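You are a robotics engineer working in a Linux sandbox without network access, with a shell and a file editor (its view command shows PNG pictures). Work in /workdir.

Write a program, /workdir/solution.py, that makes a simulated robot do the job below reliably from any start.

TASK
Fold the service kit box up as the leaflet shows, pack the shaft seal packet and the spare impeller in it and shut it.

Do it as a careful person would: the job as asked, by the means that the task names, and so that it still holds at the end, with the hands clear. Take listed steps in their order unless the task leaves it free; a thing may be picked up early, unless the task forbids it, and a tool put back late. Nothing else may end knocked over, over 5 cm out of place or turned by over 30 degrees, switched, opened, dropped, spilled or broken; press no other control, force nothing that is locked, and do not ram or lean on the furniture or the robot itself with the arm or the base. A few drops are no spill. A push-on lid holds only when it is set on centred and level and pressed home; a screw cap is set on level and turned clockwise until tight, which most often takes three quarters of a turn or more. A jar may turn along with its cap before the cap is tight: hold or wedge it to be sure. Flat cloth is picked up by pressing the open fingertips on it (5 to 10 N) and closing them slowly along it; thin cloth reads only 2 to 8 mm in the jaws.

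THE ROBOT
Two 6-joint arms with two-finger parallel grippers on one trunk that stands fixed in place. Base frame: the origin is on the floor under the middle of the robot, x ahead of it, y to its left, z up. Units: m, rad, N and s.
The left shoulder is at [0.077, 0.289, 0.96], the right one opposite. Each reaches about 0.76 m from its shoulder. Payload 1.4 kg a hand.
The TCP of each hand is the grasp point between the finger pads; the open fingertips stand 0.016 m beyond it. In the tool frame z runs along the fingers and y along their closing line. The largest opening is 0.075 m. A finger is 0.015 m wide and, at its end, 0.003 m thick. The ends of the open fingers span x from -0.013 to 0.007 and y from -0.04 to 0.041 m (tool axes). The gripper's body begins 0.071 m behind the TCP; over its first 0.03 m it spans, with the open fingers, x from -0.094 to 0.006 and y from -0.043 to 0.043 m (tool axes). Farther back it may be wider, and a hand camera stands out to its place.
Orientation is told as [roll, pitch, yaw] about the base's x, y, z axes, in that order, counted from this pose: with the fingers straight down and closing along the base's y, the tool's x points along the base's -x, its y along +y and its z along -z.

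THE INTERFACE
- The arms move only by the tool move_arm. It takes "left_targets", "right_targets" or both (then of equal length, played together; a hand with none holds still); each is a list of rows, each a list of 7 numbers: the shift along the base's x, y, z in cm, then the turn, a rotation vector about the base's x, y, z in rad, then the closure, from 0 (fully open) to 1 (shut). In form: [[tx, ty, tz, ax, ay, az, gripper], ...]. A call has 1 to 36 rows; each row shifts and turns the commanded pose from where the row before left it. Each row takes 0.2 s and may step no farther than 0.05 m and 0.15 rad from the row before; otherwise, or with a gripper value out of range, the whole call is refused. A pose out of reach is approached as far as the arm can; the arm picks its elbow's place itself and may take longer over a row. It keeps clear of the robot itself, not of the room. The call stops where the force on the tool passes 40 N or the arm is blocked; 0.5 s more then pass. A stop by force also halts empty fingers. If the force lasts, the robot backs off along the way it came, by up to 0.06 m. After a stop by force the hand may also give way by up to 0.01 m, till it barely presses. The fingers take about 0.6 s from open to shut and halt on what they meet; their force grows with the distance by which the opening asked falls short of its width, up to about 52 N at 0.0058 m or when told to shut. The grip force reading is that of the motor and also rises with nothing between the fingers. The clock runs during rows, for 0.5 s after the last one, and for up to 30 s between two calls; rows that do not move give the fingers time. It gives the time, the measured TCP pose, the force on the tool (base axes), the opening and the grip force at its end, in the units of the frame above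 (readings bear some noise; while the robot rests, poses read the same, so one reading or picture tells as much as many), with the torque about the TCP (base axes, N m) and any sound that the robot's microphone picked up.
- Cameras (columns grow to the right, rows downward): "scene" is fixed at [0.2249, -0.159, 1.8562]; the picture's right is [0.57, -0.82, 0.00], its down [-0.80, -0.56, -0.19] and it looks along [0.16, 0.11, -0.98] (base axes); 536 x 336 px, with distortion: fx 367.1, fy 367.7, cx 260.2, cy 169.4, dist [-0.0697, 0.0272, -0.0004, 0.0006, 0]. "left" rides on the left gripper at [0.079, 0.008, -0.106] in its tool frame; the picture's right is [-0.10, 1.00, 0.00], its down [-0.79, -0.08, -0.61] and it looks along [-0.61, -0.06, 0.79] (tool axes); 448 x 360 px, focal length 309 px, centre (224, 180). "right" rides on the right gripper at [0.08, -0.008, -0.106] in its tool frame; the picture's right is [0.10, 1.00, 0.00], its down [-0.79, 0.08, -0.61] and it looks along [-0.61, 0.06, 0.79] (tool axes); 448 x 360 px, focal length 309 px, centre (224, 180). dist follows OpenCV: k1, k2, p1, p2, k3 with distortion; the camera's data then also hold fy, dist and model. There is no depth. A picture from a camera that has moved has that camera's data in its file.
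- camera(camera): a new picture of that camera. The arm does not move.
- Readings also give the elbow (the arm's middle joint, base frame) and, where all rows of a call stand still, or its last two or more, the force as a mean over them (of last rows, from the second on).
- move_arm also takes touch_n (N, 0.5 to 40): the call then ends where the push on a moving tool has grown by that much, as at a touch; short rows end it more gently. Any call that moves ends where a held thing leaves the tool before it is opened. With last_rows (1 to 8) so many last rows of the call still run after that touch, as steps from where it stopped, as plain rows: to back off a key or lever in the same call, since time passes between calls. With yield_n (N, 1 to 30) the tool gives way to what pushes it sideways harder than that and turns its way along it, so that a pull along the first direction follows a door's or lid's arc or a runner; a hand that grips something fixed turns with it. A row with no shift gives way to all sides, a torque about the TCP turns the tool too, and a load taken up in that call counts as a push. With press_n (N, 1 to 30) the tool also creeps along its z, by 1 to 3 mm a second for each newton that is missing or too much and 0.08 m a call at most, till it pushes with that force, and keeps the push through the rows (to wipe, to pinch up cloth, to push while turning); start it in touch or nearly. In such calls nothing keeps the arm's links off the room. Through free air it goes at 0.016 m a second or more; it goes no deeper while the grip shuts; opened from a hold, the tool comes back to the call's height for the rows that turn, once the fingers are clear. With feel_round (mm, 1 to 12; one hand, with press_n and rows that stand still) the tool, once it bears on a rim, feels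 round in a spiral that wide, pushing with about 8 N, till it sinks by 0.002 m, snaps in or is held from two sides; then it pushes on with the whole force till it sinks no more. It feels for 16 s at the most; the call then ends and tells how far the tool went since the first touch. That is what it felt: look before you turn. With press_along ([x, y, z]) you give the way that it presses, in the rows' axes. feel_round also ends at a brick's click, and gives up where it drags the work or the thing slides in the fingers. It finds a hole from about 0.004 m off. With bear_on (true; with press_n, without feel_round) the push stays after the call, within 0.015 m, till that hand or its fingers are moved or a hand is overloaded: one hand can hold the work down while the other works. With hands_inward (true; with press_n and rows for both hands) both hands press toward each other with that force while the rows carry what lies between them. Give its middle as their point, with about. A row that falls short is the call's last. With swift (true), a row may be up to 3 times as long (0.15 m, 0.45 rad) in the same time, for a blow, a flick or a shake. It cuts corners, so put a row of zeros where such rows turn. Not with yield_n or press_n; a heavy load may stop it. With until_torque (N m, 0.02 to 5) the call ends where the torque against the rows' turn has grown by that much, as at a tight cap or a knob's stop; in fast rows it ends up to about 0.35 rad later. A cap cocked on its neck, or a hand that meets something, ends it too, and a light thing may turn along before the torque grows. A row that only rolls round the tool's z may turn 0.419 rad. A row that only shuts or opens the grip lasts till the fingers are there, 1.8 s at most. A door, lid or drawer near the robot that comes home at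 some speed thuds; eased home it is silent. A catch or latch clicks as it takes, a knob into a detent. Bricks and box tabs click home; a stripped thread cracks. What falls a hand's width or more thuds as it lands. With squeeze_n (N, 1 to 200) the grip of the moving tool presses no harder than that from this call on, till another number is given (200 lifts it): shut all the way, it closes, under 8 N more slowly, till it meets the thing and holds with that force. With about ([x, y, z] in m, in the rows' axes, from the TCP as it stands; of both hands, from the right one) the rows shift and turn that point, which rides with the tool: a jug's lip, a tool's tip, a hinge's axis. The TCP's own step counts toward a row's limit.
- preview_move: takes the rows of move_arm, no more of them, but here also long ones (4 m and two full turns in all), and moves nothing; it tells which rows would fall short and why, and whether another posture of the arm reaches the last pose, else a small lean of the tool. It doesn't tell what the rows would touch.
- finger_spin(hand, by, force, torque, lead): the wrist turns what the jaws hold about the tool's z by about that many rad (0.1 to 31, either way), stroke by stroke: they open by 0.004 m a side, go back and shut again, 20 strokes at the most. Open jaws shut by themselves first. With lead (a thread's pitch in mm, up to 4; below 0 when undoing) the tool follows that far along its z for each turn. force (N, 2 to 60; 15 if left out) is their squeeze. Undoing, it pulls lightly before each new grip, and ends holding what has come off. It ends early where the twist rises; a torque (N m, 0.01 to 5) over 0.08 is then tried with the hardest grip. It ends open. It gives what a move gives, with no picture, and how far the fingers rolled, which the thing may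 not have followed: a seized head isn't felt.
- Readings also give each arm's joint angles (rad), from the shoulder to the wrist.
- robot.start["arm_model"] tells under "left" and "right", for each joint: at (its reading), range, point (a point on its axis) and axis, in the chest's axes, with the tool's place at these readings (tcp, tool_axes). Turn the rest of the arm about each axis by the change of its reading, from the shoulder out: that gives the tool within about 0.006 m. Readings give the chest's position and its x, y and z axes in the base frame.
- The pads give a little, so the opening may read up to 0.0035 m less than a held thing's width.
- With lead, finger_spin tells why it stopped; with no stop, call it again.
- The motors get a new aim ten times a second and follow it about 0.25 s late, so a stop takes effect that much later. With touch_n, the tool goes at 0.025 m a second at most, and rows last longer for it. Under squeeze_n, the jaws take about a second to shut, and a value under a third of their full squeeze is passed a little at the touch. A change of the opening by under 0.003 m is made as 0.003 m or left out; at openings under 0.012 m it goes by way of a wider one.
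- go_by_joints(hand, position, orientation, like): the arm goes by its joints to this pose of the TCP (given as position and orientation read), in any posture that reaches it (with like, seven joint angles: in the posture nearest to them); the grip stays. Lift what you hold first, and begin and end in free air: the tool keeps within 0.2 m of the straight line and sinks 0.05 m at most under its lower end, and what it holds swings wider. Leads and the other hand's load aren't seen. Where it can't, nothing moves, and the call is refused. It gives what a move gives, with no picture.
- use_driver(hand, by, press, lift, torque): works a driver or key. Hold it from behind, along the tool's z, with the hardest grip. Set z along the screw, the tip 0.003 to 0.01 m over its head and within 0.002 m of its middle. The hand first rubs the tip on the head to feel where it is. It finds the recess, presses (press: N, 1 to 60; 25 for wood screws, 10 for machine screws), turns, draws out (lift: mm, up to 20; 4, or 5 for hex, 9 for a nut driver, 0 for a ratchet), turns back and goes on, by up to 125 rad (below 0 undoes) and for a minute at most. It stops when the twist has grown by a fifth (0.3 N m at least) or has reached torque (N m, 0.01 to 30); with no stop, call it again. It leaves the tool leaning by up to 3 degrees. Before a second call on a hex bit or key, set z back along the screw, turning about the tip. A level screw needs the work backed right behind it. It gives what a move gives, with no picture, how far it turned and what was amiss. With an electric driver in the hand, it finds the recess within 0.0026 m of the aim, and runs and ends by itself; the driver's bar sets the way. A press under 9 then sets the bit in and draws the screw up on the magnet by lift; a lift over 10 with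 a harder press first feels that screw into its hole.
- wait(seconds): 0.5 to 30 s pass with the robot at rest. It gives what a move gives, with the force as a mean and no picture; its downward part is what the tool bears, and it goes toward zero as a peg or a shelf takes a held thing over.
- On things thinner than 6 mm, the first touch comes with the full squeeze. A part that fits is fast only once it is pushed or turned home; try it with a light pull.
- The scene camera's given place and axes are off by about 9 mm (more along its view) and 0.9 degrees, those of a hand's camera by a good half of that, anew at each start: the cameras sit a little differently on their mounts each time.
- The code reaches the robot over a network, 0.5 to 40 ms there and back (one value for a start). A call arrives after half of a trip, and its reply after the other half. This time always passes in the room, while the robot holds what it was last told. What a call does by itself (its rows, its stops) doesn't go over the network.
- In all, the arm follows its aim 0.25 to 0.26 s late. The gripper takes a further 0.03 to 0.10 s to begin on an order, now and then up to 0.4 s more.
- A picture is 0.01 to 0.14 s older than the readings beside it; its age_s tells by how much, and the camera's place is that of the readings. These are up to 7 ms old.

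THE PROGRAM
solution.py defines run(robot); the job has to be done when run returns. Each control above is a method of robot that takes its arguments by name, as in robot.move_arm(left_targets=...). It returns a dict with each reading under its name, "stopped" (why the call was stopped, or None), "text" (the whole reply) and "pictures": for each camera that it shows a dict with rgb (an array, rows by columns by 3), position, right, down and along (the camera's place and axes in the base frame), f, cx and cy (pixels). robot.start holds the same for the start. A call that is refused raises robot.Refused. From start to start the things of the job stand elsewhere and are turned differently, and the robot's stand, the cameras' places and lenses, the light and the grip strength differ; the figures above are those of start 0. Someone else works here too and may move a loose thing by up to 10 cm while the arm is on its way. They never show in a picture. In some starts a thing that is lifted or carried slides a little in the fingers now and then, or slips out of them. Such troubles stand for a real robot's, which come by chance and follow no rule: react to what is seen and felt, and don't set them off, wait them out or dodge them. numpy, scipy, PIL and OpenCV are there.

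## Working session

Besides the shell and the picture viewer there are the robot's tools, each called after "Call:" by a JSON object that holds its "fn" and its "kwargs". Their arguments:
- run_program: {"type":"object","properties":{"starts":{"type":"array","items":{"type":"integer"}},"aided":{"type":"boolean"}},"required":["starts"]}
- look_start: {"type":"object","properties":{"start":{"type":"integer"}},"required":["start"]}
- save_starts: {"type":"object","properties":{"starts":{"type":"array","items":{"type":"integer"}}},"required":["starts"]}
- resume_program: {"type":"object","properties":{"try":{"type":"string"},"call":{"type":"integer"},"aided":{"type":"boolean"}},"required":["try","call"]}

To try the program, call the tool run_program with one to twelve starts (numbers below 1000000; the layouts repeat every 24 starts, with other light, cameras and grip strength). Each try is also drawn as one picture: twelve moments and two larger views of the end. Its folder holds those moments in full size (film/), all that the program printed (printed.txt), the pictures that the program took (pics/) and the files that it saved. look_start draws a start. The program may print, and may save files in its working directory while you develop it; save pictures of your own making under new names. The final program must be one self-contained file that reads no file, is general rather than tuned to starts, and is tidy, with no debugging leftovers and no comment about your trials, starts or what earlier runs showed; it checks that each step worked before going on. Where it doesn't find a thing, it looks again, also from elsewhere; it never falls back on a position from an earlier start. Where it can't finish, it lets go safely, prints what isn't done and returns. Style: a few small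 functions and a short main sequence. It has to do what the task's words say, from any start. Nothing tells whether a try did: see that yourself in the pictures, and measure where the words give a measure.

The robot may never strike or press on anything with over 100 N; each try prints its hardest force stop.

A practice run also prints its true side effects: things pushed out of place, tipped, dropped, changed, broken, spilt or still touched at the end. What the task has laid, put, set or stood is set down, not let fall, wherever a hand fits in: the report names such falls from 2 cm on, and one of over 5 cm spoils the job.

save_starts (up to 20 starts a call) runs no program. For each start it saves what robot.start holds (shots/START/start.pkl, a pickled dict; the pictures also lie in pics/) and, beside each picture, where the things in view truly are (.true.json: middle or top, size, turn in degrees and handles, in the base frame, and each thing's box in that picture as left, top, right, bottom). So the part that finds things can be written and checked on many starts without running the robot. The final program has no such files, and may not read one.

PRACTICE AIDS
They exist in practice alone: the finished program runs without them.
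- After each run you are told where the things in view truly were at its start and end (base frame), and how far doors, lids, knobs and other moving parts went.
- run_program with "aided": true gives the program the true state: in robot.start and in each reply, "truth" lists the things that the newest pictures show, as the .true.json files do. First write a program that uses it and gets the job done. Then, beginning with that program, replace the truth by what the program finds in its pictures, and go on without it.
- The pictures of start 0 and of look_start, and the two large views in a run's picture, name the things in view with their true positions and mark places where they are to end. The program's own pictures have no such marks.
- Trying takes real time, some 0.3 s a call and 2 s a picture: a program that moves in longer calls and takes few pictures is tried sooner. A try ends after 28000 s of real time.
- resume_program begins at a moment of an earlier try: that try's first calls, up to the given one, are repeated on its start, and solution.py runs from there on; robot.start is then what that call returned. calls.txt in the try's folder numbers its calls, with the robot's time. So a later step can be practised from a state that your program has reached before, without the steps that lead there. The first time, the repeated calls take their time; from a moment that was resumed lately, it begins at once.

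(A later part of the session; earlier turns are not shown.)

Call:
{"fn": "run_program", "kwargs": {"starts": [0,4,14,22,7,15], "aided": true}}

```text
start 0: the program ran to its end; ended at 184 s after 107 calls; force stops 0; side effects: kit box lid is still touched; kit box right dust is still touched; picture: runs/115_start0/film.png
truly, at the start (base frame, m): service kit box middle [0.338, 0.105, 0.741], turned 45.0 degrees; shaft seal packet middle [0.613, -0.237, 0.749], turned -173.0 degrees; service kit box inside top [0.337, 0.106, 0.743], turned 45.0 degrees; spare impeller middle [0.562, -0.062, 0.748], turned 34.0 degrees; service kit box back wall middle [0.265, 0.177, 0.741], turned to -0.0 degrees (shut 90.0, open 0.0); service kit box left side middle [0.259, 0.024, 0.741], turned to -0.0 degrees (shut 90.0, open 0.0); service kit box front wall middle [0.412, 0.032, 0.741], turned to -0.0 degrees (shut 90.0, open 0.0); service kit box right side middle [0.418, 0.185, 0.741], turned to -0.0 degrees (shut 90.0, open 0.0); service kit box left back ear middle [0.186, 0.096, 0.741], turned to 0.0 degrees (shut 90.0, open 0.0); service kit box right back ear middle [0.344, 0.257, 0.741], turned to 0.0 degrees (shut 90.0, open 0.0); service kit box wall top middle [0.433, 0.011, 0.741], turned to -0.0 degrees (shut 90.0, open 0.0); service kit box left front ear middle [0.332, -0.048, 0.741], turned to -0.0 degrees (shut 90.0, open 0.0); service kit box right front ear middle [0.491, 0.113, 0.741], turned to -0.0 degrees (shut 90.0, open 0.0); service kit box inner wall middle [0.454, -0.009, 0.741], turned to -0.0 degrees (shut 90.0, open 0.0); service kit box lid middle [0.195, 0.246, 0.741], turned to 0.0 degrees (shut 90.0, open 0.0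); service kit box left lid wing middle [0.121, 0.175, 0.741], turned to 0.0 degrees (shut 90.0, open 0.0)
truly, at the end (base frame, m): service kit box middle [0.452, -0.011, 0.742], turned 41.0 degrees; shaft seal packet middle [0.599, -0.284, 0.749], turned -167.0 degrees; service kit box inside top [0.451, -0.01, 0.743], turned 41.0 degrees; spare impeller middle [0.662, -0.37, 0.748], turned -1.0 degrees; service kit box right lid wing middle [0.393, 0.21, 0.741], turned to 0.0 degrees (shut 90.0, open 0.0); service kit box lid middle [0.319, 0.14, 0.741], turned to 0.0 degrees (shut 90.0, open 0.0); service kit box left lid wing middle [0.24, 0.075, 0.741], turned to 0.0 degrees (shut 90.0, open 0.0); service kit box back wall middle [0.383, 0.067, 0.741], turned to -0.1 degrees (shut 90.0, open 0.0); service kit box lid flap middle [0.257, 0.21, 0.742], turned to 0.6 degrees (shut 90.0, open 0.0); service kit box left back ear middle [0.299, -0.009, 0.742], turned to 0.1 degrees (shut 90.0, open 0.0); service kit box right back ear middle [0.469, 0.141, 0.742], turned to 0.1 degrees (shut 90.0, open 0.0); service kit box left side middle [0.367, -0.086, 0.742], turned to 0.1 degrees (shut 90.0, open 0.0); service kit box right side middle [0.537, 0.064, 0.742], turned to 0.1 degrees (shut 90.0, open 0.0); leaflet middle [0.608, 0.331, 0.873], turned -62.0 degrees; service kit box front wall middle [0.52, -0.089, 0.742], turned to 0.0 degrees (shut 90.0, open 0.0); service kit box left front ear middle [0.435, -0.163, 0.742], turned to 0.1 degrees (shut 90.0, open 0.0)
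truly, parts that move: service kit box back wall turns from 90 (shut) to 0 (open) degrees: -0 at the start, -0.1 to -0 on the way, -0.1 at the end; service kit box left side turns from 90 (shut) to 0 (open) degrees: -0 at the start, -0 to 0.1 on the way, 0.1 at the end; service kit box front wall turns from 90 (shut) to 0 (open) degrees: -0 at the start, -0 to -0 on the way, 0 at the end; service kit box right side turns from 90 (shut) to 0 (open) degrees: -0 at the start, -0 to 0.1 on the way, 0.1 at the end; service kit box left back ear turns from 90 (shut) to 0 (open) degrees: 0 at the start, 0 to 0.1 on the way, 0.1 at the end; service kit box right back ear turns from 90 (shut) to 0 (open) degrees: 0 at the start, 0 to 0.1 on the way, 0.1 at the end; service kit box wall top turns from 90 (shut) to 0 (open) degrees: -0 at the start, -0.1 to -0 on the way, -0.1 at the end; service kit box left front ear turns from 90 (shut) to 0 (open) degrees: -0 at the start, -0 to 0.1 on the way, 0.1 at the end

start 4: the program ran to its end; ended at 546 s after 267 calls; force stops 0; side effects: none; picture: runs/115_start4/film.png
truly, at the start (base frame, m): service kit box middle [0.439, 0.086, 0.741], turned 70.0 degrees; shaft seal packet middle [0.528, -0.173, 0.749], turned 122.0 degrees; service kit box inside top [0.437, 0.086, 0.743], turned 70.0 degrees; spare impeller middle [0.729, -0.173, 0.748], turned -75.0 degrees; service kit box back wall middle [0.342, 0.121, 0.741], turned to -0.0 degrees (shut 90.0, open 0.0); service kit box right back ear middle [0.381, 0.227, 0.741], turned to 0.0 degrees (shut 90.0, open 0.0); service kit box right lid wing middle [0.281, 0.252, 0.741], turned to 0.0 degrees (shut 90.0, open 0.0); service kit box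 lid middle [0.25, 0.154, 0.741], turned to -0.0 degrees (shut 90.0, open 0.0); service kit box right side middle [0.477, 0.192, 0.741], turned to -0.0 degrees (shut 90.0, open 0.0); service kit box left back ear middle [0.304, 0.014, 0.741], turned to 0.0 degrees (shut 90.0, open 0.0); service kit box left lid wing middle [0.212, 0.059, 0.741], turned to 0.0 degrees (shut 90.0, open 0.0); service kit box lid flap middle [0.162, 0.186, 0.741], turned to -0.0 degrees (shut 90.0, open 0.0); service kit box left side middle [0.4, -0.021, 0.741], turned to -0.0 degrees (shut 90.0, open 0.0); service kit box front wall middle [0.536, 0.05, 0.741], turned to -0.0 degrees (shut 90.0, open 0.0); service kit box right front ear middle [0.574, 0.157, 0.741], turned to -0.0 degrees (shut 90.0, open 0.0); service kit box wall top middle [0.564, 0.04, 0.741], turned to -0.0 degrees (shut 90.0, open 0.0)
truly, at the end (base frame, m): service kit box middle [0.489, 0.008, 0.742], turned 41.0 degrees; shaft seal packet middle [0.599, -0.235, 0.749], turned -169.0 degrees; service kit box inside top [0.488, 0.009, 0.743], turned 41.0 degrees; spare impeller middle [0.729, -0.173, 0.748], turned -75.0 degrees; service kit box lid flap middle [0.295, 0.229, 0.742], turned to 0.2 degrees (shut 90.0, open 0.0); service kit box left front ear middle [0.472, -0.144, 0.742], turned to 0.3 degrees (shut 90.0, open 0.0); service kit box right lid wing middle [0.431, 0.229, 0.742], turned to 0.3 degrees (shut 90.0, open 0.0); service kit box left side middle [0.404, -0.067, 0.742], turned to -0.0 degrees (shut 90.0, open 0.0); service kit box lid middle [0.357, 0.159, 0.741], turned to 0.1 degrees (shut 90.0, open 0.0); service kit box left lid wing middle [0.278, 0.094, 0.742], turned to 0.8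 degrees (shut 90.0, open 0.0); service kit box left back ear middle [0.337, 0.01, 0.742], turned to 0.0 degrees (shut 90.0, open 0.0); service kit box wall top middle [0.577, -0.092, 0.742], turned to -0.0 degrees (shut 90.0, open 0.0); service kit box front wall middle [0.557, -0.07, 0.742], turned to 0.0 degrees (shut 90.0, open 0.0); service kit box inner wall middle [0.596, -0.114, 0.742], turned to -0.0 degrees (shut 90.0, open 0.0); leaflet middle [0.651, 0.378, 0.873], turned -28.0 degrees; service kit box right back ear middle [0.507, 0.159, 0.742], turned to 0.0 degrees (shut 90.0, open 0.0)
truly, parts that move: service kit box back wall turns from 90 (shut) to 0 (open) degrees: -0 at the start, -0.1 to -0 on the way, -0.1 at the end; service kit box right back ear turns from 90 (shut) to 0 (open) degrees: 0 at the start, 0 to 0.1 on the way, 0 at the end; service kit box right lid wing turns from 90 (shut) to 0 (open) degrees: 0 at the start, 0 to 0.3 on the way, 0.3 at the end; service kit box lid turns from 90 (shut) to 0 (open) degrees: -0 at the start, -0 to 0.1 on the way, 0.1 at the end; service kit box right side turns from 90 (shut) to 0 (open) degrees: -0 at the start, -0 to 0.1 on the way, 0.1 at the end; service kit box left back ear turns from 90 (shut) to 0 (open) degrees: 0 at the start, 0 to 0.1 on the way, 0 at the end; service kit box left lid wing turns from 90 (shut) to 0 (open) degrees: 0 at the start, 0 to 8.9 on the way, 0.8 at the end; service kit box lid flap turns from 90 (shut) to 0 (open) degrees: -0 at the start, -0 to 0.2 on the way, 0.2 at the end

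start 14: the program ran to its end; ended at 683 s after 334 calls; force stops 0; side effects: none; picture: runs/115_start14/film.png
truly, at the start (base frame, m): service kit box middle [0.329, 0.16, 0.741], turned 53.0 degrees; shaft seal packet middle [0.714, 0.013, 0.749], turned -110.0 degrees; service kit box inside top [0.328, 0.161, 0.743], turned 53.0 degrees; spare impeller middle [0.527, -0.103, 0.748], turned 18.0 degrees; service kit box back wall middle [0.247, 0.223, 0.741], turned to -0.0 degrees (shut 90.0, open 0.0); service kit box right side middle [0.398, 0.25, 0.741], turned to -0.0 degrees (shut 90.0, open 0.0); service kit box right back ear middle [0.316, 0.312, 0.741], turned to 0.0 degrees (shut 90.0, open 0.0); service kit box front wall middle [0.411, 0.097, 0.741], turned to -0.0 degrees (shut 90.0, open 0.0); service kit box lid middle [0.169, 0.282, 0.741], turned to 0.0 degrees (shut 90.0, open 0.0); service kit box right front ear middle [0.479, 0.187, 0.741], turned to -0.0 degrees (shut 90.0, open 0.0); service kit box left side middle [0.26, 0.07, 0.741], turned to -0.0 degrees (shut 90.0, open 0.0); service kit box right lid wing middle [0.229, 0.365, 0.741], turned to 0.0 degrees (shut 90.0, open 0.0); service kit box left back ear middle [0.179, 0.132, 0.741], turned to 0.0 degrees (shut 90.0, open 0.0); service kit box wall top middle [0.435, 0.079, 0.741], turned to -0.0 degrees (shut 90.0, open 0.0); service kit box inner wall middle [0.458, 0.061, 0.741], turned to -0.0 degrees (shut 90.0, open 0.0); service kit box left lid wing middle [0.105, 0.203, 0.741], turned to 0.0 degrees (shut 90.0, open 0.0)
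truly, at the end (base frame, m): service kit box middle [0.468, 0.031, 0.742], turned 42.0 degrees; shaft seal packet middle [0.663, -0.163, 0.749], turned -164.0 degrees; service kit box inside top [0.467, 0.033, 0.743], turned 42.0 degrees; spare impeller middle [0.583, -0.203, 0.748], turned 67.0 degrees; service kit box lid flap middle [0.271, 0.25, 0.742], turned to 0.2 degrees (shut 90.0, open 0.0); service kit box right lid wing middle [0.407, 0.252, 0.742], turned to 0.0 degrees (shut 90.0, open 0.0); service kit box left front ear middle [0.453, -0.121, 0.742], turned to -0.0 degrees (shut 90.0, open 0.0); service kit box lid middle [0.333, 0.181, 0.741], turned to 0.0 degrees (shut 90.0, open 0.0); service kit box left side middle [0.384, -0.044, 0.742], turned to 0.3 degrees (shut 90.0, open 0.0); service kit box left lid wing middle [0.255, 0.115, 0.742], turned to 0.3 degrees (shut 90.0, open 0.0); leaflet middle [0.621, 0.452, 0.873], turned -39.0 degrees; service kit box right back ear middle [0.483, 0.183, 0.742], turned to 0.1 degrees (shut 90.0, open 0.0); service kit box left back ear middle [0.315, 0.032, 0.742], turned to 0.2 degrees (shut 90.0, open 0.0); service kit box inner wall middle [0.577, -0.09, 0.742], turned to 0.0 degrees (shut 90.0, open 0.0); service kit box wall top middle [0.557, -0.068, 0.742], turned to -0.1 degrees (shut 90.0, open 0.0); service kit box back wall middle [0.399, 0.108, 0.742], turned to -0.0 degrees (shut 90.0, open 0.0)
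truly, parts that move: service kit box back wall turns from 90 (shut) to 0 (open) degrees: -0 at the start, -0.1 to -0 on the way, -0 at the end; service kit box right side turns from 90 (shut) to 0 (open) degrees: -0 at the start, -0 to 0.2 on the way, 0.1 at the end; service kit box right back ear turns from 90 (shut) to 0 (open) degrees: 0 at the start, 0 to 0.2 on the way, 0.1 at the end; service kit box front wall turns from 90 (shut) to 0 (open) degrees: -0 at the start, -0 to 0.1 on the way, 0 at the end; service kit box lid turns from 90 (shut) to 0 (open) degrees: 0 at the start, 0 to 0 on the way, 0 at the end; service kit box right front ear turns from 90 (shut) to 0 (open) degrees: -0 at the start, -0 to -0 on the way, 0 at the end; service kit box left side turns from 90 (shut) to 0 (open) degrees: -0 at the start, -0 to 0.4 on the way, 0.3 at the end; service kit box right lid wing turns from 90 (shut) to 0 (open) degrees: 0 at the start, 0 to 0.2 on the way, 0 at the end

start 22: the program ran to its end; ended at 639 s after 316 calls; force stops 0; side effects: kit box lid is still touched; picture: runs/115_start22/film.png
truly, at the start (base frame, m): service kit box middle [0.37, 0.162, 0.741], turned 77.0 degrees; shaft seal packet middle [0.499, -0.041, 0.749], turned 20.0 degrees; service kit box inside top [0.368, 0.162, 0.743], turned 77.0 degrees; spare impeller middle [0.662, -0.001, 0.748], turned -176.0 degrees; service kit box back wall middle [0.269, 0.185, 0.741], turned to -0.0 degrees (shut 90.0, open 0.0); service kit box right side middle [0.395, 0.272, 0.741], turned to -0.0 degrees (shut 90.0, open 0.0); service kit box left side middle [0.344, 0.051, 0.741], turned to 0.0 degrees (shut 90.0, open 0.0); service kit box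 front wall middle [0.47, 0.138, 0.741], turned to -0.0 degrees (shut 90.0, open 0.0); service kit box right back ear middle [0.295, 0.295, 0.741], turned to 0.0 degrees (shut 90.0, open 0.0); service kit box left back ear middle [0.244, 0.074, 0.741], turned to 0.0 degrees (shut 90.0, open 0.0); service kit box wall top middle [0.499, 0.132, 0.741], turned to -0.0 degrees (shut 90.0, open 0.0); service kit box right front ear middle [0.495, 0.249, 0.741], turned to -0.0 degrees (shut 90.0, open 0.0); service kit box left front ear middle [0.444, 0.028, 0.741], turned to -0.0 degrees (shut 90.0, open 0.0); service kit box lid middle [0.173, 0.206, 0.741], turned to -0.0 degrees (shut 90.0, open 0.0); service kit box inner wall middle [0.528, 0.125, 0.741], turned to -0.0 degrees (shut 90.0, open 0.0); service kit box right lid wing middle [0.193, 0.307, 0.741], turned to 0.0 degrees (shut 90.0, open 0.0)
truly, at the end (base frame, m): service kit box middle [0.465, 0.019, 0.742], turned 39.0 degrees; shaft seal packet middle [0.639, -0.192, 0.749], turned 22.0 degrees; service kit box inside top [0.464, 0.02, 0.743], turned 39.0 degrees; spare impeller middle [0.595, -0.154, 0.748], turned -152.0 degrees; service kit box lid middle [0.337, 0.174, 0.741], turned to 0.0 degrees (shut 90.0, open 0.0); service kit box left lid wing middle [0.256, 0.112, 0.742], turned to 0.7 degrees (shut 90.0, open 0.0); service kit box right lid wing middle [0.414, 0.242, 0.742], turned to 0.3 degrees (shut 90.0, open 0.0); service kit box lid flap middle [0.278, 0.246, 0.742], turned to 0.5 degrees (shut 90.0, open 0.0); service kit box back wall middle [0.399, 0.098, 0.742], turned to -0.1 degrees (shut 90.0, open 0.0); service kit box left back ear middle [0.312, 0.026, 0.742], turned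 to 0.0 degrees (shut 90.0, open 0.0); service kit box right back ear middle [0.487, 0.17, 0.742], turned to 0.0 degrees (shut 90.0, open 0.0); service kit box left side middle [0.377, -0.053, 0.742], turned to 0.0 degrees (shut 90.0, open 0.0); service kit box right side middle [0.552, 0.09, 0.742], turned to 0.1 degrees (shut 90.0, open 0.0); service kit box front wall middle [0.53, -0.061, 0.742], turned to -0.0 degrees (shut 90.0, open 0.0); service kit box left front ear middle [0.442, -0.132, 0.742], turned to 0.4 degrees (shut 90.0, open 0.0); leaflet middle [0.555, 0.493, 0.873], turned -32.0 degrees
truly, parts that move: service kit box back wall turns from 90 (shut) to 0 (open) degrees: -0 at the start, -0.2 to -0 on the way, -0.1 at the end; service kit box right side turns from 90 (shut) to 0 (open) degrees: -0 at the start, -0 to 0.1 on the way, 0.1 at the end; service kit box left side turns from 90 (shut) to 0 (open) degrees: 0 at the start, -0.1 to 0 on the way, 0 at the end; service kit box front wall turns from 90 (shut) to 0 (open) degrees: -0 at the start, -0 to -0 on the way, -0 at the end; service kit box right back ear turns from 90 (shut) to 0 (open) degrees: 0 at the start, 0 to 0.1 on the way, 0 at the end; service kit box left back ear turns from 90 (shut) to 0 (open) degrees: 0 at the start, 0 to 0 on the way, 0 at the end; service kit box wall top turns from 90 (shut) to 0 (open) degrees: -0 at the start, -0 to 0.2 on the way, 0.1 at the end; service kit box right front ear turns from 90 (shut) to 0 (open) degrees: -0 at the start, -0 to 0.1 on the way, 0.1 at the end

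start 7: the program ran to its end; ended at 696 s after 323 calls; force stops 0; side effects: none; picture: runs/115_start7/film.png
truly, at the start (base frame, m): service kit box middle [0.505, 0.152, 0.741], turned 30.0 degrees; shaft seal packet middle [0.485, -0.172, 0.749], turned 76.0 degrees; service kit box inside top [0.504, 0.154, 0.743], turned 30.0 degrees; spare impeller middle [0.357, -0.129, 0.748], turned -65.0 degrees; service kit box lid flap middle [0.358, 0.408, 0.741], turned to 0.0 degrees (shut 90.0, open 0.0); service kit box left lid wing middle [0.314, 0.279, 0.741], turned to 0.0 degrees (shut 90.0, open 0.0); service kit box lid middle [0.405, 0.327, 0.741], turned to 0.0 degrees (shut 90.0, open 0.0); service kit box right lid wing middle [0.492, 0.381, 0.741], turned to 0.0 degrees (shut 90.0, open 0.0); service kit box left back ear middle [0.356, 0.185, 0.741], turned to 0.0 degrees (shut 90.0, open 0.0); service kit box back wall middle [0.453, 0.242, 0.741], turned to -0.0 degrees (shut 90.0, open 0.0); service kit box right back ear middle [0.552, 0.297, 0.741], turned to 0.0 degrees (shut 90.0, open 0.0)
truly, at the end (base frame, m): service kit box middle [0.557, -0.022, 0.742], turned 35.0 degrees; shaft seal packet middle [0.503, -0.291, 0.749], turned -2.0 degrees; service kit box inside top [0.556, -0.02, 0.743], turned 35.0 degrees; spare impeller middle [0.368, -0.272, 0.748], turned -96.0 degrees; service kit box lid flap middle [0.388, 0.22, 0.742], turned to 0.1 degrees (shut 90.0, open 0.0); service kit box left front ear middle [0.524, -0.17, 0.742], turned to 0.3 degrees (shut 90.0, open 0.0); service kit box left side middle [0.465, -0.087, 0.742], turned to -0.0 degrees (shut 90.0, open 0.0); service kit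 box left back ear middle [0.406, -0.002, 0.742], turned to 0.0 degrees (shut 90.0, open 0.0); service kit box lid middle [0.442, 0.143, 0.741], turned to 0.0 degrees (shut 90.0, open 0.0); service kit box left lid wing middle [0.356, 0.087, 0.742], turned to 0.7 degrees (shut 90.0, open 0.0); service kit box right lid wing middle [0.524, 0.204, 0.742], turned to 0.3 degrees (shut 90.0, open 0.0); service kit box front wall middle [0.617, -0.106, 0.742], turned to 0.0 degrees (shut 90.0, open 0.0); service kit box wall top middle [0.634, -0.131, 0.742], turned to -0.0 degrees (shut 90.0, open 0.0); service kit box inner wall middle [0.651, -0.155, 0.742], turned to -0.0 degrees (shut 90.0, open 0.0)
truly, parts that move: service kit box lid flap turns from 90 (shut) to 0 (open) degrees: 0 at the start, 0 to 0.2 on the way, 0.1 at the end; service kit box left lid wing turns from 90 (shut) to 0 (open) degrees: 0 at the start, 0 to 9.7 on the way, 0.7 at the end; service kit box lid turns from 90 (shut) to 0 (open) degrees: 0 at the start, 0 to 0.1 on the way, 0 at the end; service kit box right lid wing turns from 90 (shut) to 0 (open) degrees: 0 at the start, 0 to 0.3 on the way, 0.3 at the end; service kit box left back ear turns from 90 (shut) to 0 (open) degrees: 0 at the start, 0 to 0.1 on the way, 0 at the end; service kit box back wall turns from 90 (shut) to 0 (open) degrees: -0 at the start, -0.1 to -0 on the way, -0 at the end; service kit box right back ear turns from 90 (shut) to 0 (open) degrees: 0 at the start, 0 to 0.2 on the way, 0.1 at the end; service kit box left side turns from 90 (shut) to 0 (open) degrees: -0 at the start, -0.1 to -0 on the way, -0 at the end

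start 15: the program ran to its end; ended at 542 s after 258 calls; force stops 0; side effects: kit box lid is still touched; kit box right dust is still touched; picture: runs/115_start15/film.png
truly, at the start (base frame, m): service kit box middle [0.514, 0.137, 0.741], turned 20.0 degrees; shaft seal packet middle [0.575, -0.131, 0.749], turned -72.0 degrees; service kit box inside top [0.514, 0.139, 0.743], turned 20.0 degrees; spare impeller middle [0.392, -0.103, 0.748], turned -92.0 degrees; service kit box left back ear middle [0.373, 0.195, 0.741], turned to 0.0 degrees (shut 90.0, open 0.0); service kit box left side middle [0.408, 0.099, 0.741], turned to -0.0 degrees (shut 90.0, open 0.0); service kit box left lid wing middle [0.348, 0.295, 0.741], turned to 0.0 degrees (shut 90.0, open 0.0); service kit box back wall middle [0.479, 0.235, 0.741], turned to -0.0 degrees (shut 90.0, open 0.0); service kit box lid middle [0.445, 0.327, 0.741], turned to 0.0 degrees (shut 90.0, open 0.0); service kit box left front ear middle [0.443, 0.002, 0.741], turned to -0.0 degrees (shut 90.0, open 0.0); service kit box front wall middle [0.549, 0.04, 0.741], turned to -0.0 degrees (shut 90.0, open 0.0); service kit box lid flap middle [0.413, 0.414, 0.741], turned to 0.0 degrees (shut 90.0, open 0.0); service kit box right back ear middle [0.585, 0.272, 0.741], turned to 0.0 degrees (shut 90.0, open 0.0); service kit box right lid wing middle [0.54, 0.365, 0.741], turned to 0.0 degrees (shut 90.0, open 0.0); service kit box wall top middle [0.56, 0.012, 0.741], turned to -0.0 degrees (shut 90.0, open 0.0); service kit box right side middle [0.62, 0.176, 0.741], turned to -0.0 degrees (shut 90.0, open 0.0)
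truly, at the end (base frame, m): service kit box middle [0.528, -0.038, 0.742], turned 34.0 degrees; shaft seal packet middle [0.504, -0.312, 0.749], turned -9.0 degrees; service kit box inside top [0.527, -0.037, 0.743], turned 34.0 degrees; spare impeller middle [0.406, -0.251, 0.748], turned -92.0 degrees; service kit box lid middle [0.416, 0.129, 0.741], turned to 0.0 degrees (shut 90.0, open 0.0); service kit box right lid wing middle [0.499, 0.188, 0.742], turned to 0.3 degrees (shut 90.0, open 0.0); service kit box lid flap middle [0.364, 0.206, 0.742], turned to 0.4 degrees (shut 90.0, open 0.0); service kit box left lid wing middle [0.329, 0.074, 0.742], turned to 0.7 degrees (shut 90.0, open 0.0); service kit box back wall middle [0.47, 0.047, 0.742], turned to -0.0 degrees (shut 90.0, open 0.0); service kit box right back ear middle [0.565, 0.11, 0.742], turned to 0.1 degrees (shut 90.0, open 0.0); service kit box left back ear middle [0.377, -0.016, 0.742], turned to 0.2 degrees (shut 90.0, open 0.0); service kit box left side middle [0.434, -0.101, 0.742], turned to 0.0 degrees (shut 90.0, open 0.0); service kit box right side middle [0.622, 0.025, 0.742], turned to 0.1 degrees (shut 90.0, open 0.0); service kit box front wall middle [0.586, -0.124, 0.742], turned to 0.0 degrees (shut 90.0, open 0.0); service kit box left front ear middle [0.492, -0.186, 0.742], turned to 0.1 degrees (shut 90.0, open 0.0); service kit box right front ear middle [0.679, -0.06, 0.742], turned to 0.1 degrees (shut 90.0, open 0.0)
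truly, parts that move: service kit box left back ear turns from 90 (shut) to 0 (open) degrees: 0 at the start, 0 to 0.3 on the way, 0.2 at the end; service kit box left side turns from 90 (shut) to 0 (open) degrees: -0 at the start, -0 to 0.1 on the way, 0 at the end; service kit box left lid wing turns from 90 (shut) to 0 (open) degrees: 0 at the start, -0.1 to 8.5 on the way, 0.7 at the end; service kit box back wall turns from 90 (shut) to 0 (open) degrees: -0 at the start, -0.1 to -0 on the way, -0 at the end; service kit box lid turns from 90 (shut) to 0 (open) degrees: 0 at the start, 0 to 0.1 on the way, 0 at the end; service kit box left front ear turns from 90 (shut) to 0 (open) degrees: -0 at the start, -0 to 0.1 on the way, 0.1 at the end; service kit box front wall turns from 90 (shut) to 0 (open) degrees: -0 at the start, -0 to 0.2 on the way, 0 at the end; service kit box lid flap turns from 90 (shut) to 0 (open) degrees: 0 at the start, 0 to 0.4 on the way, 0.4 at the end
```

```bash
cd /workdir; for s in 0 4 14 22 7 15; do echo "#### $s"; awk '/^(left|right) \[/{f=1} f' runs/115_start$s/log.txt | grep -v '^look\|^again\|^  File\|^    [a-z~^]' | cut -c1-150 | head -34; done
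```

```text
#### 0
right [ 0.9  0.9 23.7] (-18, 0, -12, -28) hold [ 60.  210.    4.2] [-1.   1.8 -9.8] [-4.9  8.5  2.1]
95 hold l:60,209,2 P0,0,-19 w74.8 g0 box[451 -11 742] 41 t0
V 0 {} ang 7 rest 1 [-123.6  194.     2.1] [-121.1  194.     8.7]
   ! 102 ['right hand out of reach, approached as far as the arm can: row 3 (row 3: the arm would meet the other arm; short by 0.005 m and 0.0 rad)']
V 1 {'tilt': 3} stuck a move fell short
   ! 103 ['right hand out of reach, approached as far as the arm can: row 2 (row 2: the arm would meet the other arm; short by 0.027 m and 0.017 rad)'
103 SETBACK a move fell short l:56,207,2 P-0,0,-1 w74.5 g0
   ! 104 ['right hand out of reach, approached as far as the arm can: row 2 (row 2: the arm would meet the other arm; short by 0.027 m and 0.017 rad)'
104 SETBACK a move fell short l:56,208,2 P-0,0,-1 w74.5 g0
   ! 105 ['right hand out of reach, approached as far as the arm can: row 2 (row 2: the arm would meet the other arm; short by 0.025 m and 0.017 rad)'
105 SETBACK a move fell short l:56,207,2 P-0,0,-1 w74.5 g0
   ! 106 ['right hand out of reach, approached as far as the arm can: row 2 (row 2: the arm would meet the other arm; short by 0.026 m and 0.017 rad)'
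106 SETBACK a move fell short l:56,207,2 P-0,0,-1 w74.5 g0
   ! 107 ['right hand out of reach, approached as far as the arm can: row 2 (row 2: the arm would meet the other arm; short by 0.027 m and 0.017 rad)'
107 SETBACK a move fell short l:56,208,2 P-0,0,-1 w74.5 g0
Traceback (most recent call last):
p1.Stuck: a move fell short

107 failed l:56,208,2 P-0,0,-1 w74.5 g0 r:-39,196,14 P0,0,-0 w74.3 g0 box[452 -11 742] 41 t0 | est[447.8  -4.6 741.1  41.4] 
#### 4
right [ 1.1  0.9 26.2] (0, 0, 0, -28) hold [ 60.  235.    4.2] [-1.8  1.  -9.8] [-8.5  4.9  2.1]
101 hold l:62,234,3 P-1,0,-18 w74.5 g0 box[490   8 742] 41 t0
V 0 {} ang 9 rest 1 [-124.2  210.6    1.1] [-121.6  209.7    9.3]
V 1 {'tilt': 3} ang 0 rest 0 [-103.9  216.     3.4] [-38.3 221.7  25.1]
   ! 110 ["right hand out of reach, approached as far as the arm can: row 11 (row 11: the arm would meet the robot's body; short by 0.01 m and 0.017 r
V 2 {'tilt': -15} stuck a move fell short
right [ 1.1  0.9 26. ] (0, 0, 0, -28) hold [ 60.  235.    4.2] [-1.8  1.  -9.8] [-8.5  4.9  2.1]
118 hold l:63,234,3 P-1,0,-19 w74.5 g0
   ! 121 ["right hand out of reach, approached as far as the arm can: row 9 (row 9: the arm would meet the robot's body; short by 0.004 m and 0.0 rad)
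V 3 {'tilt': -23} stuck a move fell short
right [ 1.1  0.9 26. ] (0, 0, 0, -28) hold [ 60.  235.    4.2] [-1.8  1.  -9.8] [-8.5  4.9  2.1]
129 hold l:62,233,3 P-1,0,-18 w74.5 g0
   ! 132 ["right hand out of reach, approached as far as the arm can: row 6 (row 6: the arm would meet the robot's body; short by 0.004 m and 0.0 rad)
V 4 {'lean': 14} stuck a move fell short
right [ 1.1  0.9 26. ] (0, 0, 0, -28) hold [ 60.  235.    4.2] [-1.8  1.  -9.8] [-8.5  4.9  2.1]
140 hold l:63,233,3 P-1,0,-19 w74.5 g0
   ! 144 ['stopped in row 15 (right hand): the arm was blocked (hand on something outside); the commanded pose is now the measured one']
V 5 {'lean': -14} stuck a move was cut short: stopped in row 15 (right hand): the arm was blocked (hand on something outside); the commanded pose is n
right [ 1.1  0.9 26. ] (0, 0, 0, -28) hold [ 60.  235.    4.2] [-1.8  1.  -9.8] [-8.5  4.9  2.1]
152 hold l:62,233,3 P-1,0,-18 w74.5 g0
V 6 {'down': 8, 'keep': 5} ang 8 rest 0 [-133.2  210.4    0.1] [-122.4  209.6    8.2]
V 7 {'press': 5} ang 8 rest 1 [-125.   211.2    0.7] [-123.2  210.7    8.2]
   ! 161 ["right hand out of reach, approached as far as the arm can: row 11 (row 11: the arm would meet the robot's body; short by 0.007 m and 0.017 
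V 8 {'twist': 18} stuck a move fell short
right [ 1.1  0.9 26. ] (0, 0, 0, -28) hold [ 60.  235.    4.2] [-1.8  1.  -9.8] [-8.5  4.9  2.1]
169 hold l:62,233,3 P-1,0,-19 w74.5 g0
   ! 173 ['stopped in row 15 (right hand): the arm was blocked (hand on something outside); the commanded pose is now the measured one']
V 9 {'twist': -18} stuck a move was cut short: stopped in row 15 (right hand): the arm was blocked (hand on something outside); the commanded pose is 
right [ 1.1  0.9 26. ] (0, 0, 0, -28) hold [ 60.  235.    4.2] [-1.8  1.  -9.8] [-8.5  4.9  2.1]
181 hold l:63,233,3 P-1,0,-19 w74.5 g0
   ! 185 ['stopped in row 10 (right hand): the arm was blocked (hand on something outside); the commanded pose is now the measured one']
V 10 {'step': 4} stuck a move was cut short: stopped in row 10 (right hand): the arm was blocked (hand on something outside); the commanded pose is no
right [ 1.1  0.9 26. ] (0, 0, 0, -28) hold [ 60.  235.    4.2] [-1.8  1.  -9.8] [-8.5  4.9  2.1]
193 hold l:62,233,4 P-1,0,-19 w74.5 g0
#### 14
right [ 1.1  0.9 23.3] (0, 0, -6, -28) hold [ 60.  235.    4.2] [-1.5  1.5 -9.8] [-6.9  6.9  2.1]
177 hold l:61,233,2 P-1,1,-18 w74.9 g0 box[468  30 742] 41 t0
V 0 {} ang 7 rest 1 [-124.3  216.7    2. ] [-122.2  216.1    8.6]
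V 1 {'tilt': 3} ang 0 rest 0 [-100.3  220.4    5. ] [-64.4 223.8  19.6]
   ! 186 ["right hand out of reach, approached as far as the arm can: row 11 (row 11: the arm would meet the robot's body; short by 0.004 m and 0.017 
V 2 {'tilt': -15} stuck a move fell short
right [ 1.1  0.9 23.7] (0, 0, -6, -28) hold [ 60.  235.    4.2] [-1.5  1.5 -9.8] [-6.9  6.9  2.1]
194 hold l:63,234,2 P-1,1,-19 w74.9 g0
   ! 197 ["right hand out of reach, approached as far as the arm can: row 11 (row 11: the arm would meet the robot's body; short by 0.01 m and 0.035 r
V 3 {'tilt': -23} stuck a move fell short
right [ 1.1  0.9 22.8] (0, 0, -6, -28) hold [ 60.  235.    4.2] [-1.5  1.5 -9.8] [-6.9  6.9  2.1]
205 hold l:63,234,2 P-1,1,-19 w74.9 g0
   ! 208 ["right hand out of reach, approached as far as the arm can: row 8 (row 8: the arm would meet the robot's body; short by 0.004 m and 0.0 rad)
V 4 {'lean': 14} stuck a move fell short
right [ 1.1  0.9 31.7] (0, 0, -6, -28) hold [ 60.  235.    4.2] [-1.8  1.  -9.8] [-8.5  4.9  2.1]
216 hold l:63,235,2 P-1,1,-19 w74.9 g0
V 5 {'lean': -14} ang 5 rest 1 [-125.1  211.2    1.7] [-123.   210.7    7.7]
   ! 222 ["right hand out of reach, approached as far as the arm can: row 11 (row 11: the arm would meet the robot's body; short by 0.004 m and 0.017 
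V 6 {'down': 8, 'keep': 5} stuck a move fell short
right [ 1.1  0.9 31.7] (0, 0, -6, -28) hold [ 60.  235.    4.2] [-1.8  1.  -9.8] [-8.5  4.9  2.1]
230 hold l:63,233,2 P-1,1,-19 w74.9 g0 w-=1
V 7 {'press': 5} ang 7 rest 0 [-124.9  211.9    1.2] [-122.9  211.6    7.7]
V 8 {'twist': 18} ang 6 rest 1 [-126.1  211.4    1.2] [-123.8  210.6    7.4]
   ! 240 ['stopped in row 15 (right hand): the arm was blocked (hand on something outside); the commanded pose is now the measured one']
V 9 {'twist': -18} stuck a move was cut short: stopped in row 15 (right hand): the arm was blocked (hand on something outside); the commanded pose is 
right [ 1.1  0.9 22.9] (0, 0, -6, -28) hold [ 60.  235.    4.2] [-1.5  1.5 -9.8] [-6.9  6.9  2.1]
248 hold l:61,233,2 P-1,1,-18 w74.9 g0 w-=-0
V 10 {'step': 4} ang 10 rest 0 [-124.8  209.8    0.8] [-122.1  209.1    9.9]
V 11 {} ang 8 rest 1 [-124.9  210.1    0.7] [-122.2  209.2    8.2]
   ! 257 ["right hand out of reach, approached as far as the arm can: row 9 (row 9: the arm would meet the robot's body; short by 0.01 m and 0.035 rad
V 12 {'tilt': -15, 'down': 8, 'keep': 5} stuck a move fell short
right [ 1.1  0.9 22.8] (0, 0, -6, -28) hold [ 60.  235.    4.2] [-1.5  1.5 -9.8] [-6.9  6.9  2.1]
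265 hold l:61,233,2 P-1,1,-18 w74.9 g0
   ! 268 ["right hand out of reach, approached as far as the arm can: row 11 (row 11: the arm would meet the robot's body; short by 0.004 m and 0.017 
#### 22
right [ 1.1  1.  24.1] (0, 0, -6, -28) hold [ 40.  235.    4.2] [-1.8  1.  -9.8] [-8.5  4.9  2.1]
189 hold l:43,233,2 P-1,1,-19 w75.0 g0 box[466  18 742] 39 t0
   ! 193 ['stopped in row 15 (right hand): the arm was blocked (hand on something outside); the commanded pose is now the measured one']
V 0 {} stuck a move was cut short: stopped in row 15 (right hand): the arm was blocked (hand on something outside); the commanded pose is now the meas
right [ 1.   1.1 24.9] (0, 0, -12, -28) hold [ 40.  235.    4.2] [-1.8  1.  -9.8] [-8.5  4.9  2.1]
201 hold l:43,234,2 P-1,1,-18 w75.0 g0
   ! 205 ['right hand out of reach, approached as far as the arm can: row 7 (row 7: the arm would meet the other arm; short by 0.005 m and 0.0 rad)']
V 1 {'tilt': 3} stuck a move fell short
right [ 1.   1.1 24.9] (0, 0, -12, -28) hold [ 40.  235.    4.2] [-1.8  1.  -9.8] [-8.5  4.9  2.1]
213 hold l:42,234,2 P-1,1,-18 w75.0 g0
   ! 217 ['stopped in row 15 (right hand): the arm was blocked (hand on something outside); the commanded pose is now the measured one']
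V 2 {'tilt': -15} stuck a move was cut short: stopped in row 15 (right hand): the arm was blocked (hand on something outside); the commanded pose is n
right [ 1.   1.1 25. ] (0, 0, -12, -28) hold [ 40.  235.    4.2] [-1.8  1.  -9.8] [-8.5  4.9  2.1]
225 hold l:43,235,2 P-1,1,-18 w75.0 g0
   ! 228 ["right hand out of reach, approached as far as the arm can: row 11 (row 11: the arm would meet the robot's body; short by 0.006 m and 0.017 
V 3 {'tilt': -23} stuck a move fell short
right [ 1.   1.1 25. ] (0, 0, -12, -28) hold [ 40.  235.    4.2] [-1.8  1.  -9.8] [-8.5  4.9  2.1]
236 hold l:43,234,2 P-1,1,-18 w75.0 g0
   ! 239 ["right hand out of reach, approached as far as the arm can: row 10 (row 10: the arm would meet the robot's body; short by 0.003 m and 0.0 ra
V 4 {'lean': 14} stuck a move fell short
right [ 1.   1.  24.1] (0, 0, -6, -28) hold [ 40.  235.    4.2] [-1.8  1.  -9.8] [-8.5  4.9  2.1]
247 hold l:43,234,2 P-1,1,-18 w75.0 g0
V 5 {'lean': -14} ang 0 rest 0 [-125.8  209.7   -4. ] [-123.7  208.9    0.1]
V 6 {'down': 8, 'keep': 5} ang 0 rest 0 [-126.2  208.4   -5.8] [-123.4  207.5   -1.2]
V 7 {'press': 5} ang 0 rest 0 [-126.   209.2   -4.3] [-124.8  208.3    0.3]
V 8 {'twist': 18} ang 8 rest 2 [-127.5  212.4   -3.7] [-125.2  212.6    3.1]
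V 9 {'twist': -18} ang 2 rest 2 [-126.8  205.    -3.5] [-124.4  203.9   -0.5]
V 10 {'step': 4} ang 2 rest 2 [-126.1  211.2   -3.2] [-123.9  210.5    0.8]
V 11 {} ang 2 rest 2 [-126.   211.    -4.3] [-123.8  210.3   -0.6]
   ! 271 ["right hand out of reach, approached as far as the arm can: row 9 (row 9: the arm would meet the robot's body; short by 0.013 m and 0.035 ra
V 12 {'tilt': -15, 'down': 8, 'keep': 5} stuck a move fell short
right [ 1.   1.1 25. ] (0, 0, -12, -28) hold [ 40.  235.    4.2] [-1.8  1.  -9.8] [-8.5  4.9  2.1]
279 hold l:44,235,2 P-1,1,-19 w75.0 g0 w-=2
V 13 {'tilt': -15, 'press': 5} ang 9 rest 1 [-124.8  206.3   -7.7] [-122.5  205.2    8.6]
#### 7
right [ 1.   1.  28.1] (-18, 0, 0, -28) hold [ 60. 235.   3.] [  0.   0. -10.] [-9.7  2.6  0. ]
106 hold l:60,235,-0 P-0,0,-17 w74.5 g0 box[552 -26 742] 32 t0
   ! 110 ['stopped in row 15 (right hand): the arm was blocked (hand on something outside); the commanded pose is now the measured one']
V 0 {} stuck a move was cut short: stopped in row 15 (right hand): the arm was blocked (hand on something outside); the commanded pose is now the meas
right [ 1.   1.  27.8] (-18, 0, 0, -28) hold [ 60. 235.   3.] [  0.   0. -10.] [-9.7  2.6  0. ]
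118 hold l:61,235,-0 P-0,0,-18 w74.7 g0
V 1 {'tilt': 3} ang 0 rest 0 [-98.5 198.5   1.5] [-43.2 202.5  20.3]
   ! 125 ['stopped in row 15 (right hand): the arm was blocked (hand on something outside); the commanded pose is now the measured one']
V 2 {'tilt': -15} stuck a move was cut short: stopped in row 15 (right hand): the arm was blocked (hand on something outside); the commanded pose is n
right [ 1.   1.  27.9] (-18, 0, 0, -28) hold [ 60. 235.   3.] [  0.   0. -10.] [-9.7  2.6  0. ]
133 hold l:60,235,0 P-0,0,-18 w74.7 g0
   ! 137 ['stopped in row 15 (right hand): the arm was blocked (hand on something outside); the commanded pose is now the measured one']
V 3 {'tilt': -23} stuck a move was cut short: stopped in row 15 (right hand): the arm was blocked (hand on something outside); the commanded pose is n
right [ 1.  1. 28.] (-18, 0, 0, -28) hold [ 60. 235.   3.] [  0.   0. -10.] [-9.7  2.6  0. ]
145 hold l:60,237,0 P-0,0,-18 w74.8 g0
   ! 149 ['stopped in row 15 (right hand): the arm was blocked (hand on something outside); the commanded pose is now the measured one']
V 4 {'lean': 14} stuck a move was cut short: stopped in row 15 (right hand): the arm was blocked (hand on something outside); the commanded pose is no
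right [ 1.  1. 28.] (-18, 0, 0, -28) hold [ 60. 235.   3.] [  0.   0. -10.] [-9.7  2.6  0. ]
157 hold l:59,237,0 P-0,0,-18 w74.7 g0 box[555 -25 742] 33 t0
   ! 161 ['stopped in row 15 (right hand): the arm was blocked (hand on something outside); the commanded pose is now the measured one']
V 5 {'lean': -14} stuck a move was cut short: stopped in row 15 (right hand): the arm was blocked (hand on something outside); the commanded pose is n
right [ 1.  1. 28.] (-18, 0, 0, -28) hold [ 60. 235.   3.] [  0.   0. -10.] [-9.7  2.6  0. ]
169 hold l:61,236,0 P-0,0,-18 w74.7 g0
   ! 173 ['stopped in row 16 (right hand): the arm was blocked (hand on something outside); the commanded pose is now the measured one']
V 6 {'down': 8, 'keep': 5} stuck a move was cut short: stopped in row 16 (right hand): the arm was blocked (hand on something outside); the commanded 
right [ 1.  1. 28.] (-18, 0, 0, -28) hold [ 60. 235.   3.] [  0.   0. -10.] [-9.7  2.6  0. ]
181 hold l:60,236,1 P-0,0,-18 w74.7 g0
V 7 {'press': 5} ang 10 rest 0 [-126.7  192.7   -0.6] [-124.6  191.8    9.2]
   ! 188 ['stopped in row 15 (right hand): the arm was blocked (hand on something outside); the commanded pose is now the measured one']
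V 8 {'twist': 18} stuck a move was cut short: stopped in row 15 (right hand): the arm was blocked (hand on something outside); the commanded pose is n
right [ 1.   1.  28.1] (-18, 0, 0, -28) hold [ 60. 235.   3.] [  0.   0. -10.] [-9.7  2.6  0. ]
196 hold l:61,236,0 P-0,0,-17 w74.7 g0
   ! 200 ['stopped in row 15 (right hand): the arm was blocked (hand on something outside); the commanded pose is now the measured one']
V 9 {'twist': -18} stuck a move was cut short: stopped in row 15 (right hand): the arm was blocked (hand on something outside); the commanded pose is 
#### 15
right [ 1.1  0.9 26. ] (0, 0, -6, -28) hold [ 60.  235.    4.2] [-1.8  1.  -9.8] [-8.5  4.9  2.1]
108 hold l:61,233,-0 P0,1,-18 w74.5 g0 box[528 -42 742] 33 t0
   ! 112 ['stopped in row 15 (right hand): the arm was blocked (hand on something outside); the commanded pose is now the measured one']
V 0 {} stuck a move was cut short: stopped in row 15 (right hand): the arm was blocked (hand on something outside); the commanded pose is now the meas
right [ 1.1  0.9 26.1] (0, 0, -6, -28) hold [ 60.  235.    4.2] [-1.8  1.  -9.8] [-8.5  4.9  2.1]
120 hold l:60,235,-0 P0,1,-18 w74.5 g0
V 1 {'tilt': 3} ang 0 rest 0 [-100.3  215.6    3.9] [-44.9 218.4  26.5]
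   ! 127 ['stopped in row 15 (right hand): the arm was blocked (hand on something outside); the commanded pose is now the measured one']
V 2 {'tilt': -15} stuck a move was cut short: stopped in row 15 (right hand): the arm was blocked (hand on something outside); the commanded pose is n
right [ 1.1  0.9 26. ] (0, 0, -6, -28) hold [ 60.  235.    4.2] [-1.8  1.  -9.8] [-8.5  4.9  2.1]
135 hold l:61,233,-0 P0,1,-18 w74.5 g0
   ! 139 ['stopped in row 15 (right hand): the arm was blocked (hand on something outside); the commanded pose is now the measured one']
V 3 {'tilt': -23} stuck a move was cut short: stopped in row 15 (right hand): the arm was blocked (hand on something outside); the commanded pose is n
right [ 1.1  0.9 26.2] (0, 0, -6, -28) hold [ 60.  235.    4.2] [-1.8  1.  -9.8] [-8.5  4.9  2.1]
147 hold l:62,234,-0 P0,1,-18 w74.5 g0
V 4 {'lean': 14} ang 8 rest 1 [-125.1  213.     1.9] [-122.4  212.2    9. ]
V 5 {'lean': -14} ang 5 rest 1 [-125.8  211.1    2.1] [-123.7  211.1    7.8]
   ! 157 ['stopped in row 16 (right hand): the arm was blocked (hand on something outside); the commanded pose is now the measured one']
V 6 {'down': 8, 'keep': 5} stuck a move was cut short: stopped in row 16 (right hand): the arm was blocked (hand on something outside); the commanded 
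right [ 1.1  0.9 26. ] (0, 0, -6, -28) hold [ 60.  235.    4.2] [-1.8  1.  -9.8] [-8.5  4.9  2.1]
165 hold l:61,234,-0 P0,1,-18 w74.5 g0
V 7 {'press': 5} ang 8 rest 0 [-125.2  212.1    0.8] [-123.2  211.9    8.6]
   ! 172 ['stopped in row 15 (right hand): the arm was blocked (hand on something outside); the commanded pose is now the measured one']
V 8 {'twist': 18} stuck a move was cut short: stopped in row 15 (right hand): the arm was blocked (hand on something outside); the commanded pose is n
right [ 1.1  0.9 26.2] (0, 0, -6, -28) hold [ 60.  235.    4.2] [-1.8  1.  -9.8] [-8.5  4.9  2.1]
180 hold l:61,234,-0 P0,1,-18 w74.5 g0
   ! 184 ['stopped in row 15 (right hand): the arm was blocked (hand on something outside); the commanded pose is now the measured one']
V 9 {'twist': -18} stuck a move was cut short: stopped in row 15 (right hand): the arm was blocked (hand on something outside); the commanded pose is 
right [ 1.1  0.9 26.3] (0, 0, -6, -28) hold [ 60.  235.    4.2] [-1.8  1.  -9.8] [-8.5  4.9  2.1]
192 hold l:61,234,-0 P0,1,-18 w74.5 g0
V 10 {'step': 4} ang 8 rest 0 [-124.6  212.1    1. ] [-122.   211.7    9.3]
   ! 199 ['stopped in row 15 (right hand): the arm was blocked (hand on something outside); the commanded pose is now the measured one']
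V 11 {} stuck a move was cut short: stopped in row 15 (right hand): the arm was blocked (hand on something outside); the commanded pose is now the mea
right [ 1.1  0.9 26.4] (0, 0, -6, -28) hold [ 60.  235.    4.2] [-1.8  1.  -9.8] [-8.5  4.9  2.1]
```

```bash
cd /workdir; grep -l "press_n" runs/*/solution.py dev/*.py dev/snap/* 2>/dev/null | head -30; grep -l "swift" runs/*/solution.py dev/*.py | head; grep -h "press_n" $(grep -l "press_n" runs/*/solution.py dev/*.py) | sort | uniq -c | cut -c1-220 | head -20; grep -n "^STIFFNESS\|^FRICTION\|^DROOP" dev/p1.py
```

```text
184:STIFFNESS = 1000 * vec(80, 80, 80, 10, 10, 10)
185:FRICTION = vec(0.003, 0.013, 0.009, 0.007, 0.0085, 0.007)
186:DROOP = vec(0, 0.003, -0.007, 0.003, 0, 0)
```

```bash
cd /workdir; ls runs/114_start15/film; awk '$1==404||$1==420||$1==447||$1==463||$1==479||$1==506' runs/114_start15/calls.txt; cat dev/mos.py; sed -n 175,222p dev/p1.py
```

```text
00_0s.png
01_76s.png
02_118s.png
03_255s.png
04_372s.png
05_550s.png
06_663s.png
07_852s.png
08_998s.png
09_1084s.png
10_1204s.png
11_1442s.png
404 793.9 s move_arm
420 811.0 s move_arm
447 839.4 s move_arm
463 885.3 s move_arm
479 902.7 s move_arm
506 931.1 s move_arm
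import sys,cv2,numpy as np,glob,os
# usage: mos.py out cols scale [rot] files...
out=sys.argv[1]; cols=int(sys.argv[2]); sc=float(sys.argv[3]); fs=sys.argv[4:]
rot=False
if fs[0]=='rot': rot=True; fs=fs[1:]
ims=[]
for f in fs:
    im=cv2.imread(f)
    if rot and ('left' in os.path.basename(f) or 'right' in os.path.basename(f)): im=im[::-1,::-1].copy()
    im=cv2.resize(im,None,fx=sc,fy=sc,interpolation=cv2.INTER_CUBIC if sc>1 else cv2.INTER_AREA)
    cv2.putText(im,os.path.basename(f)[:-4],(3,14),0,0.5,(0,255,255),1)
    ims.append(im)
H=max(i.shape[0] for i in ims); W=max(i.shape[1] for i in ims)
rows=(len(ims)+cols-1)//cols
m=np.zeros((rows*H,cols*W,3),np.uint8)
for k,i in enumerate(ims): m[k//cols*H:k//cols*H+i.shape[0],k%cols*W:k%cols*W+i.shape[1]]=i
cv2.imwrite(out,m)


# ---------------------------------------------------------------- the arms

LINKS = np.array([[0, 0, 0], [20, 0, 0], [0, 0, 264], [-60, 0, 245], [0, 0, 74], [0, 0, 0]], float)
JOINT_AXES = np.array([Z, Y, Y, Y, X, Z])
WRIST_TO_TCP = vec(44, 0, 166.3)
JOINT_LOW = vec(-2.58, -1.53, 0.3, -1.536, -1.53, -2.059)
JOINT_HIGH = vec(2.58, 2.05, 3.05, 1.536, 1.53, 2.059)
STIFFNESS = 1000 * vec(80, 80, 80, 10, 10, 10)
FRICTION = vec(0.003, 0.013, 0.009, 0.007, 0.0085, 0.007)
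DROOP = vec(0, 0.003, -0.007, 0.003, 0, 0)
TIP = vec(0, 0, 16)
OPEN = 75.0


def chain(shoulder, joints):
    """TCP, tool axes, and the axis and a point of every joint, for any number of postures."""
    turns = expm((JOINT_AXES * joints[..., None]).reshape(-1, 3)).reshape(*joints.shape, 3, 3)
    R, p, axes, points = np.broadcast_to(np.eye(3), turns[..., 0, :, :].shape), shoulder, [], []
    for k in range(6):
        p = p + R @ LINKS[k]
        axes.append(R @ JOINT_AXES[k])
        points.append(p)
        R = R @ turns[..., k, :, :]
    return p + R @ WRIST_TO_TCP, R, np.stack(axes, -2), np.stack(points, -2)


def solve(shoulder, tcp, R):
    """Joint angles for any number of poses, and the margin (rad) that each keeps to the arm's limits."""
    wrist = tcp - R @ WRIST_TO_TCP - shoulder
    swing = np.arctan2(wrist[..., 1], wrist[..., 0])
    c, s = np.cos(swing)[..., None], np.sin(swing)[..., None]
    ahead, aside = c * R[..., 0, :] + s * R[..., 1, :], c * R[..., 1, :] - s * R[..., 0, :]
    pitch = np.arctan2(ahead[..., 2], R[..., 2, 2]) % (2 * np.pi)
    out = np.hypot(wrist[..., 0], wrist[..., 1]) - LINKS[1, 0] - LINKS[4, 2] * np.sin(pitch)
    up = wrist[..., 2] - LINKS[4, 2] * np.cos(pitch)
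    upper, fore = LINKS[2, 2], np.linalg.norm(LINKS[3])
    stretch = (out ** 2 + up ** 2 - upper ** 2 - fore ** 2) / (2 * upper * fore)
    bend = np.arccos(np.clip(stretch, -1, 1))
    lift = np.arctan2(out, up) - np.arctan2(fore * np.sin(bend), upper + fore * np.cos(bend))
    elbow = bend - np.arctan2(LINKS[3, 0], LINKS[3, 2])
    joints = np.stack([swing, lift, elbow, pitch - lift - elbow, -np.arcsin(np.clip(aside[..., 2], -1, 1)),
                       np.arctan2(aside[..., 0], aside[..., 1])], -1)
    margin = np.minimum(joints - JOINT_LOW, JOINT_HIGH - joints).min(-1)
    return joints, np.minimum(margin, 2 * (0.98 - stretch))
```

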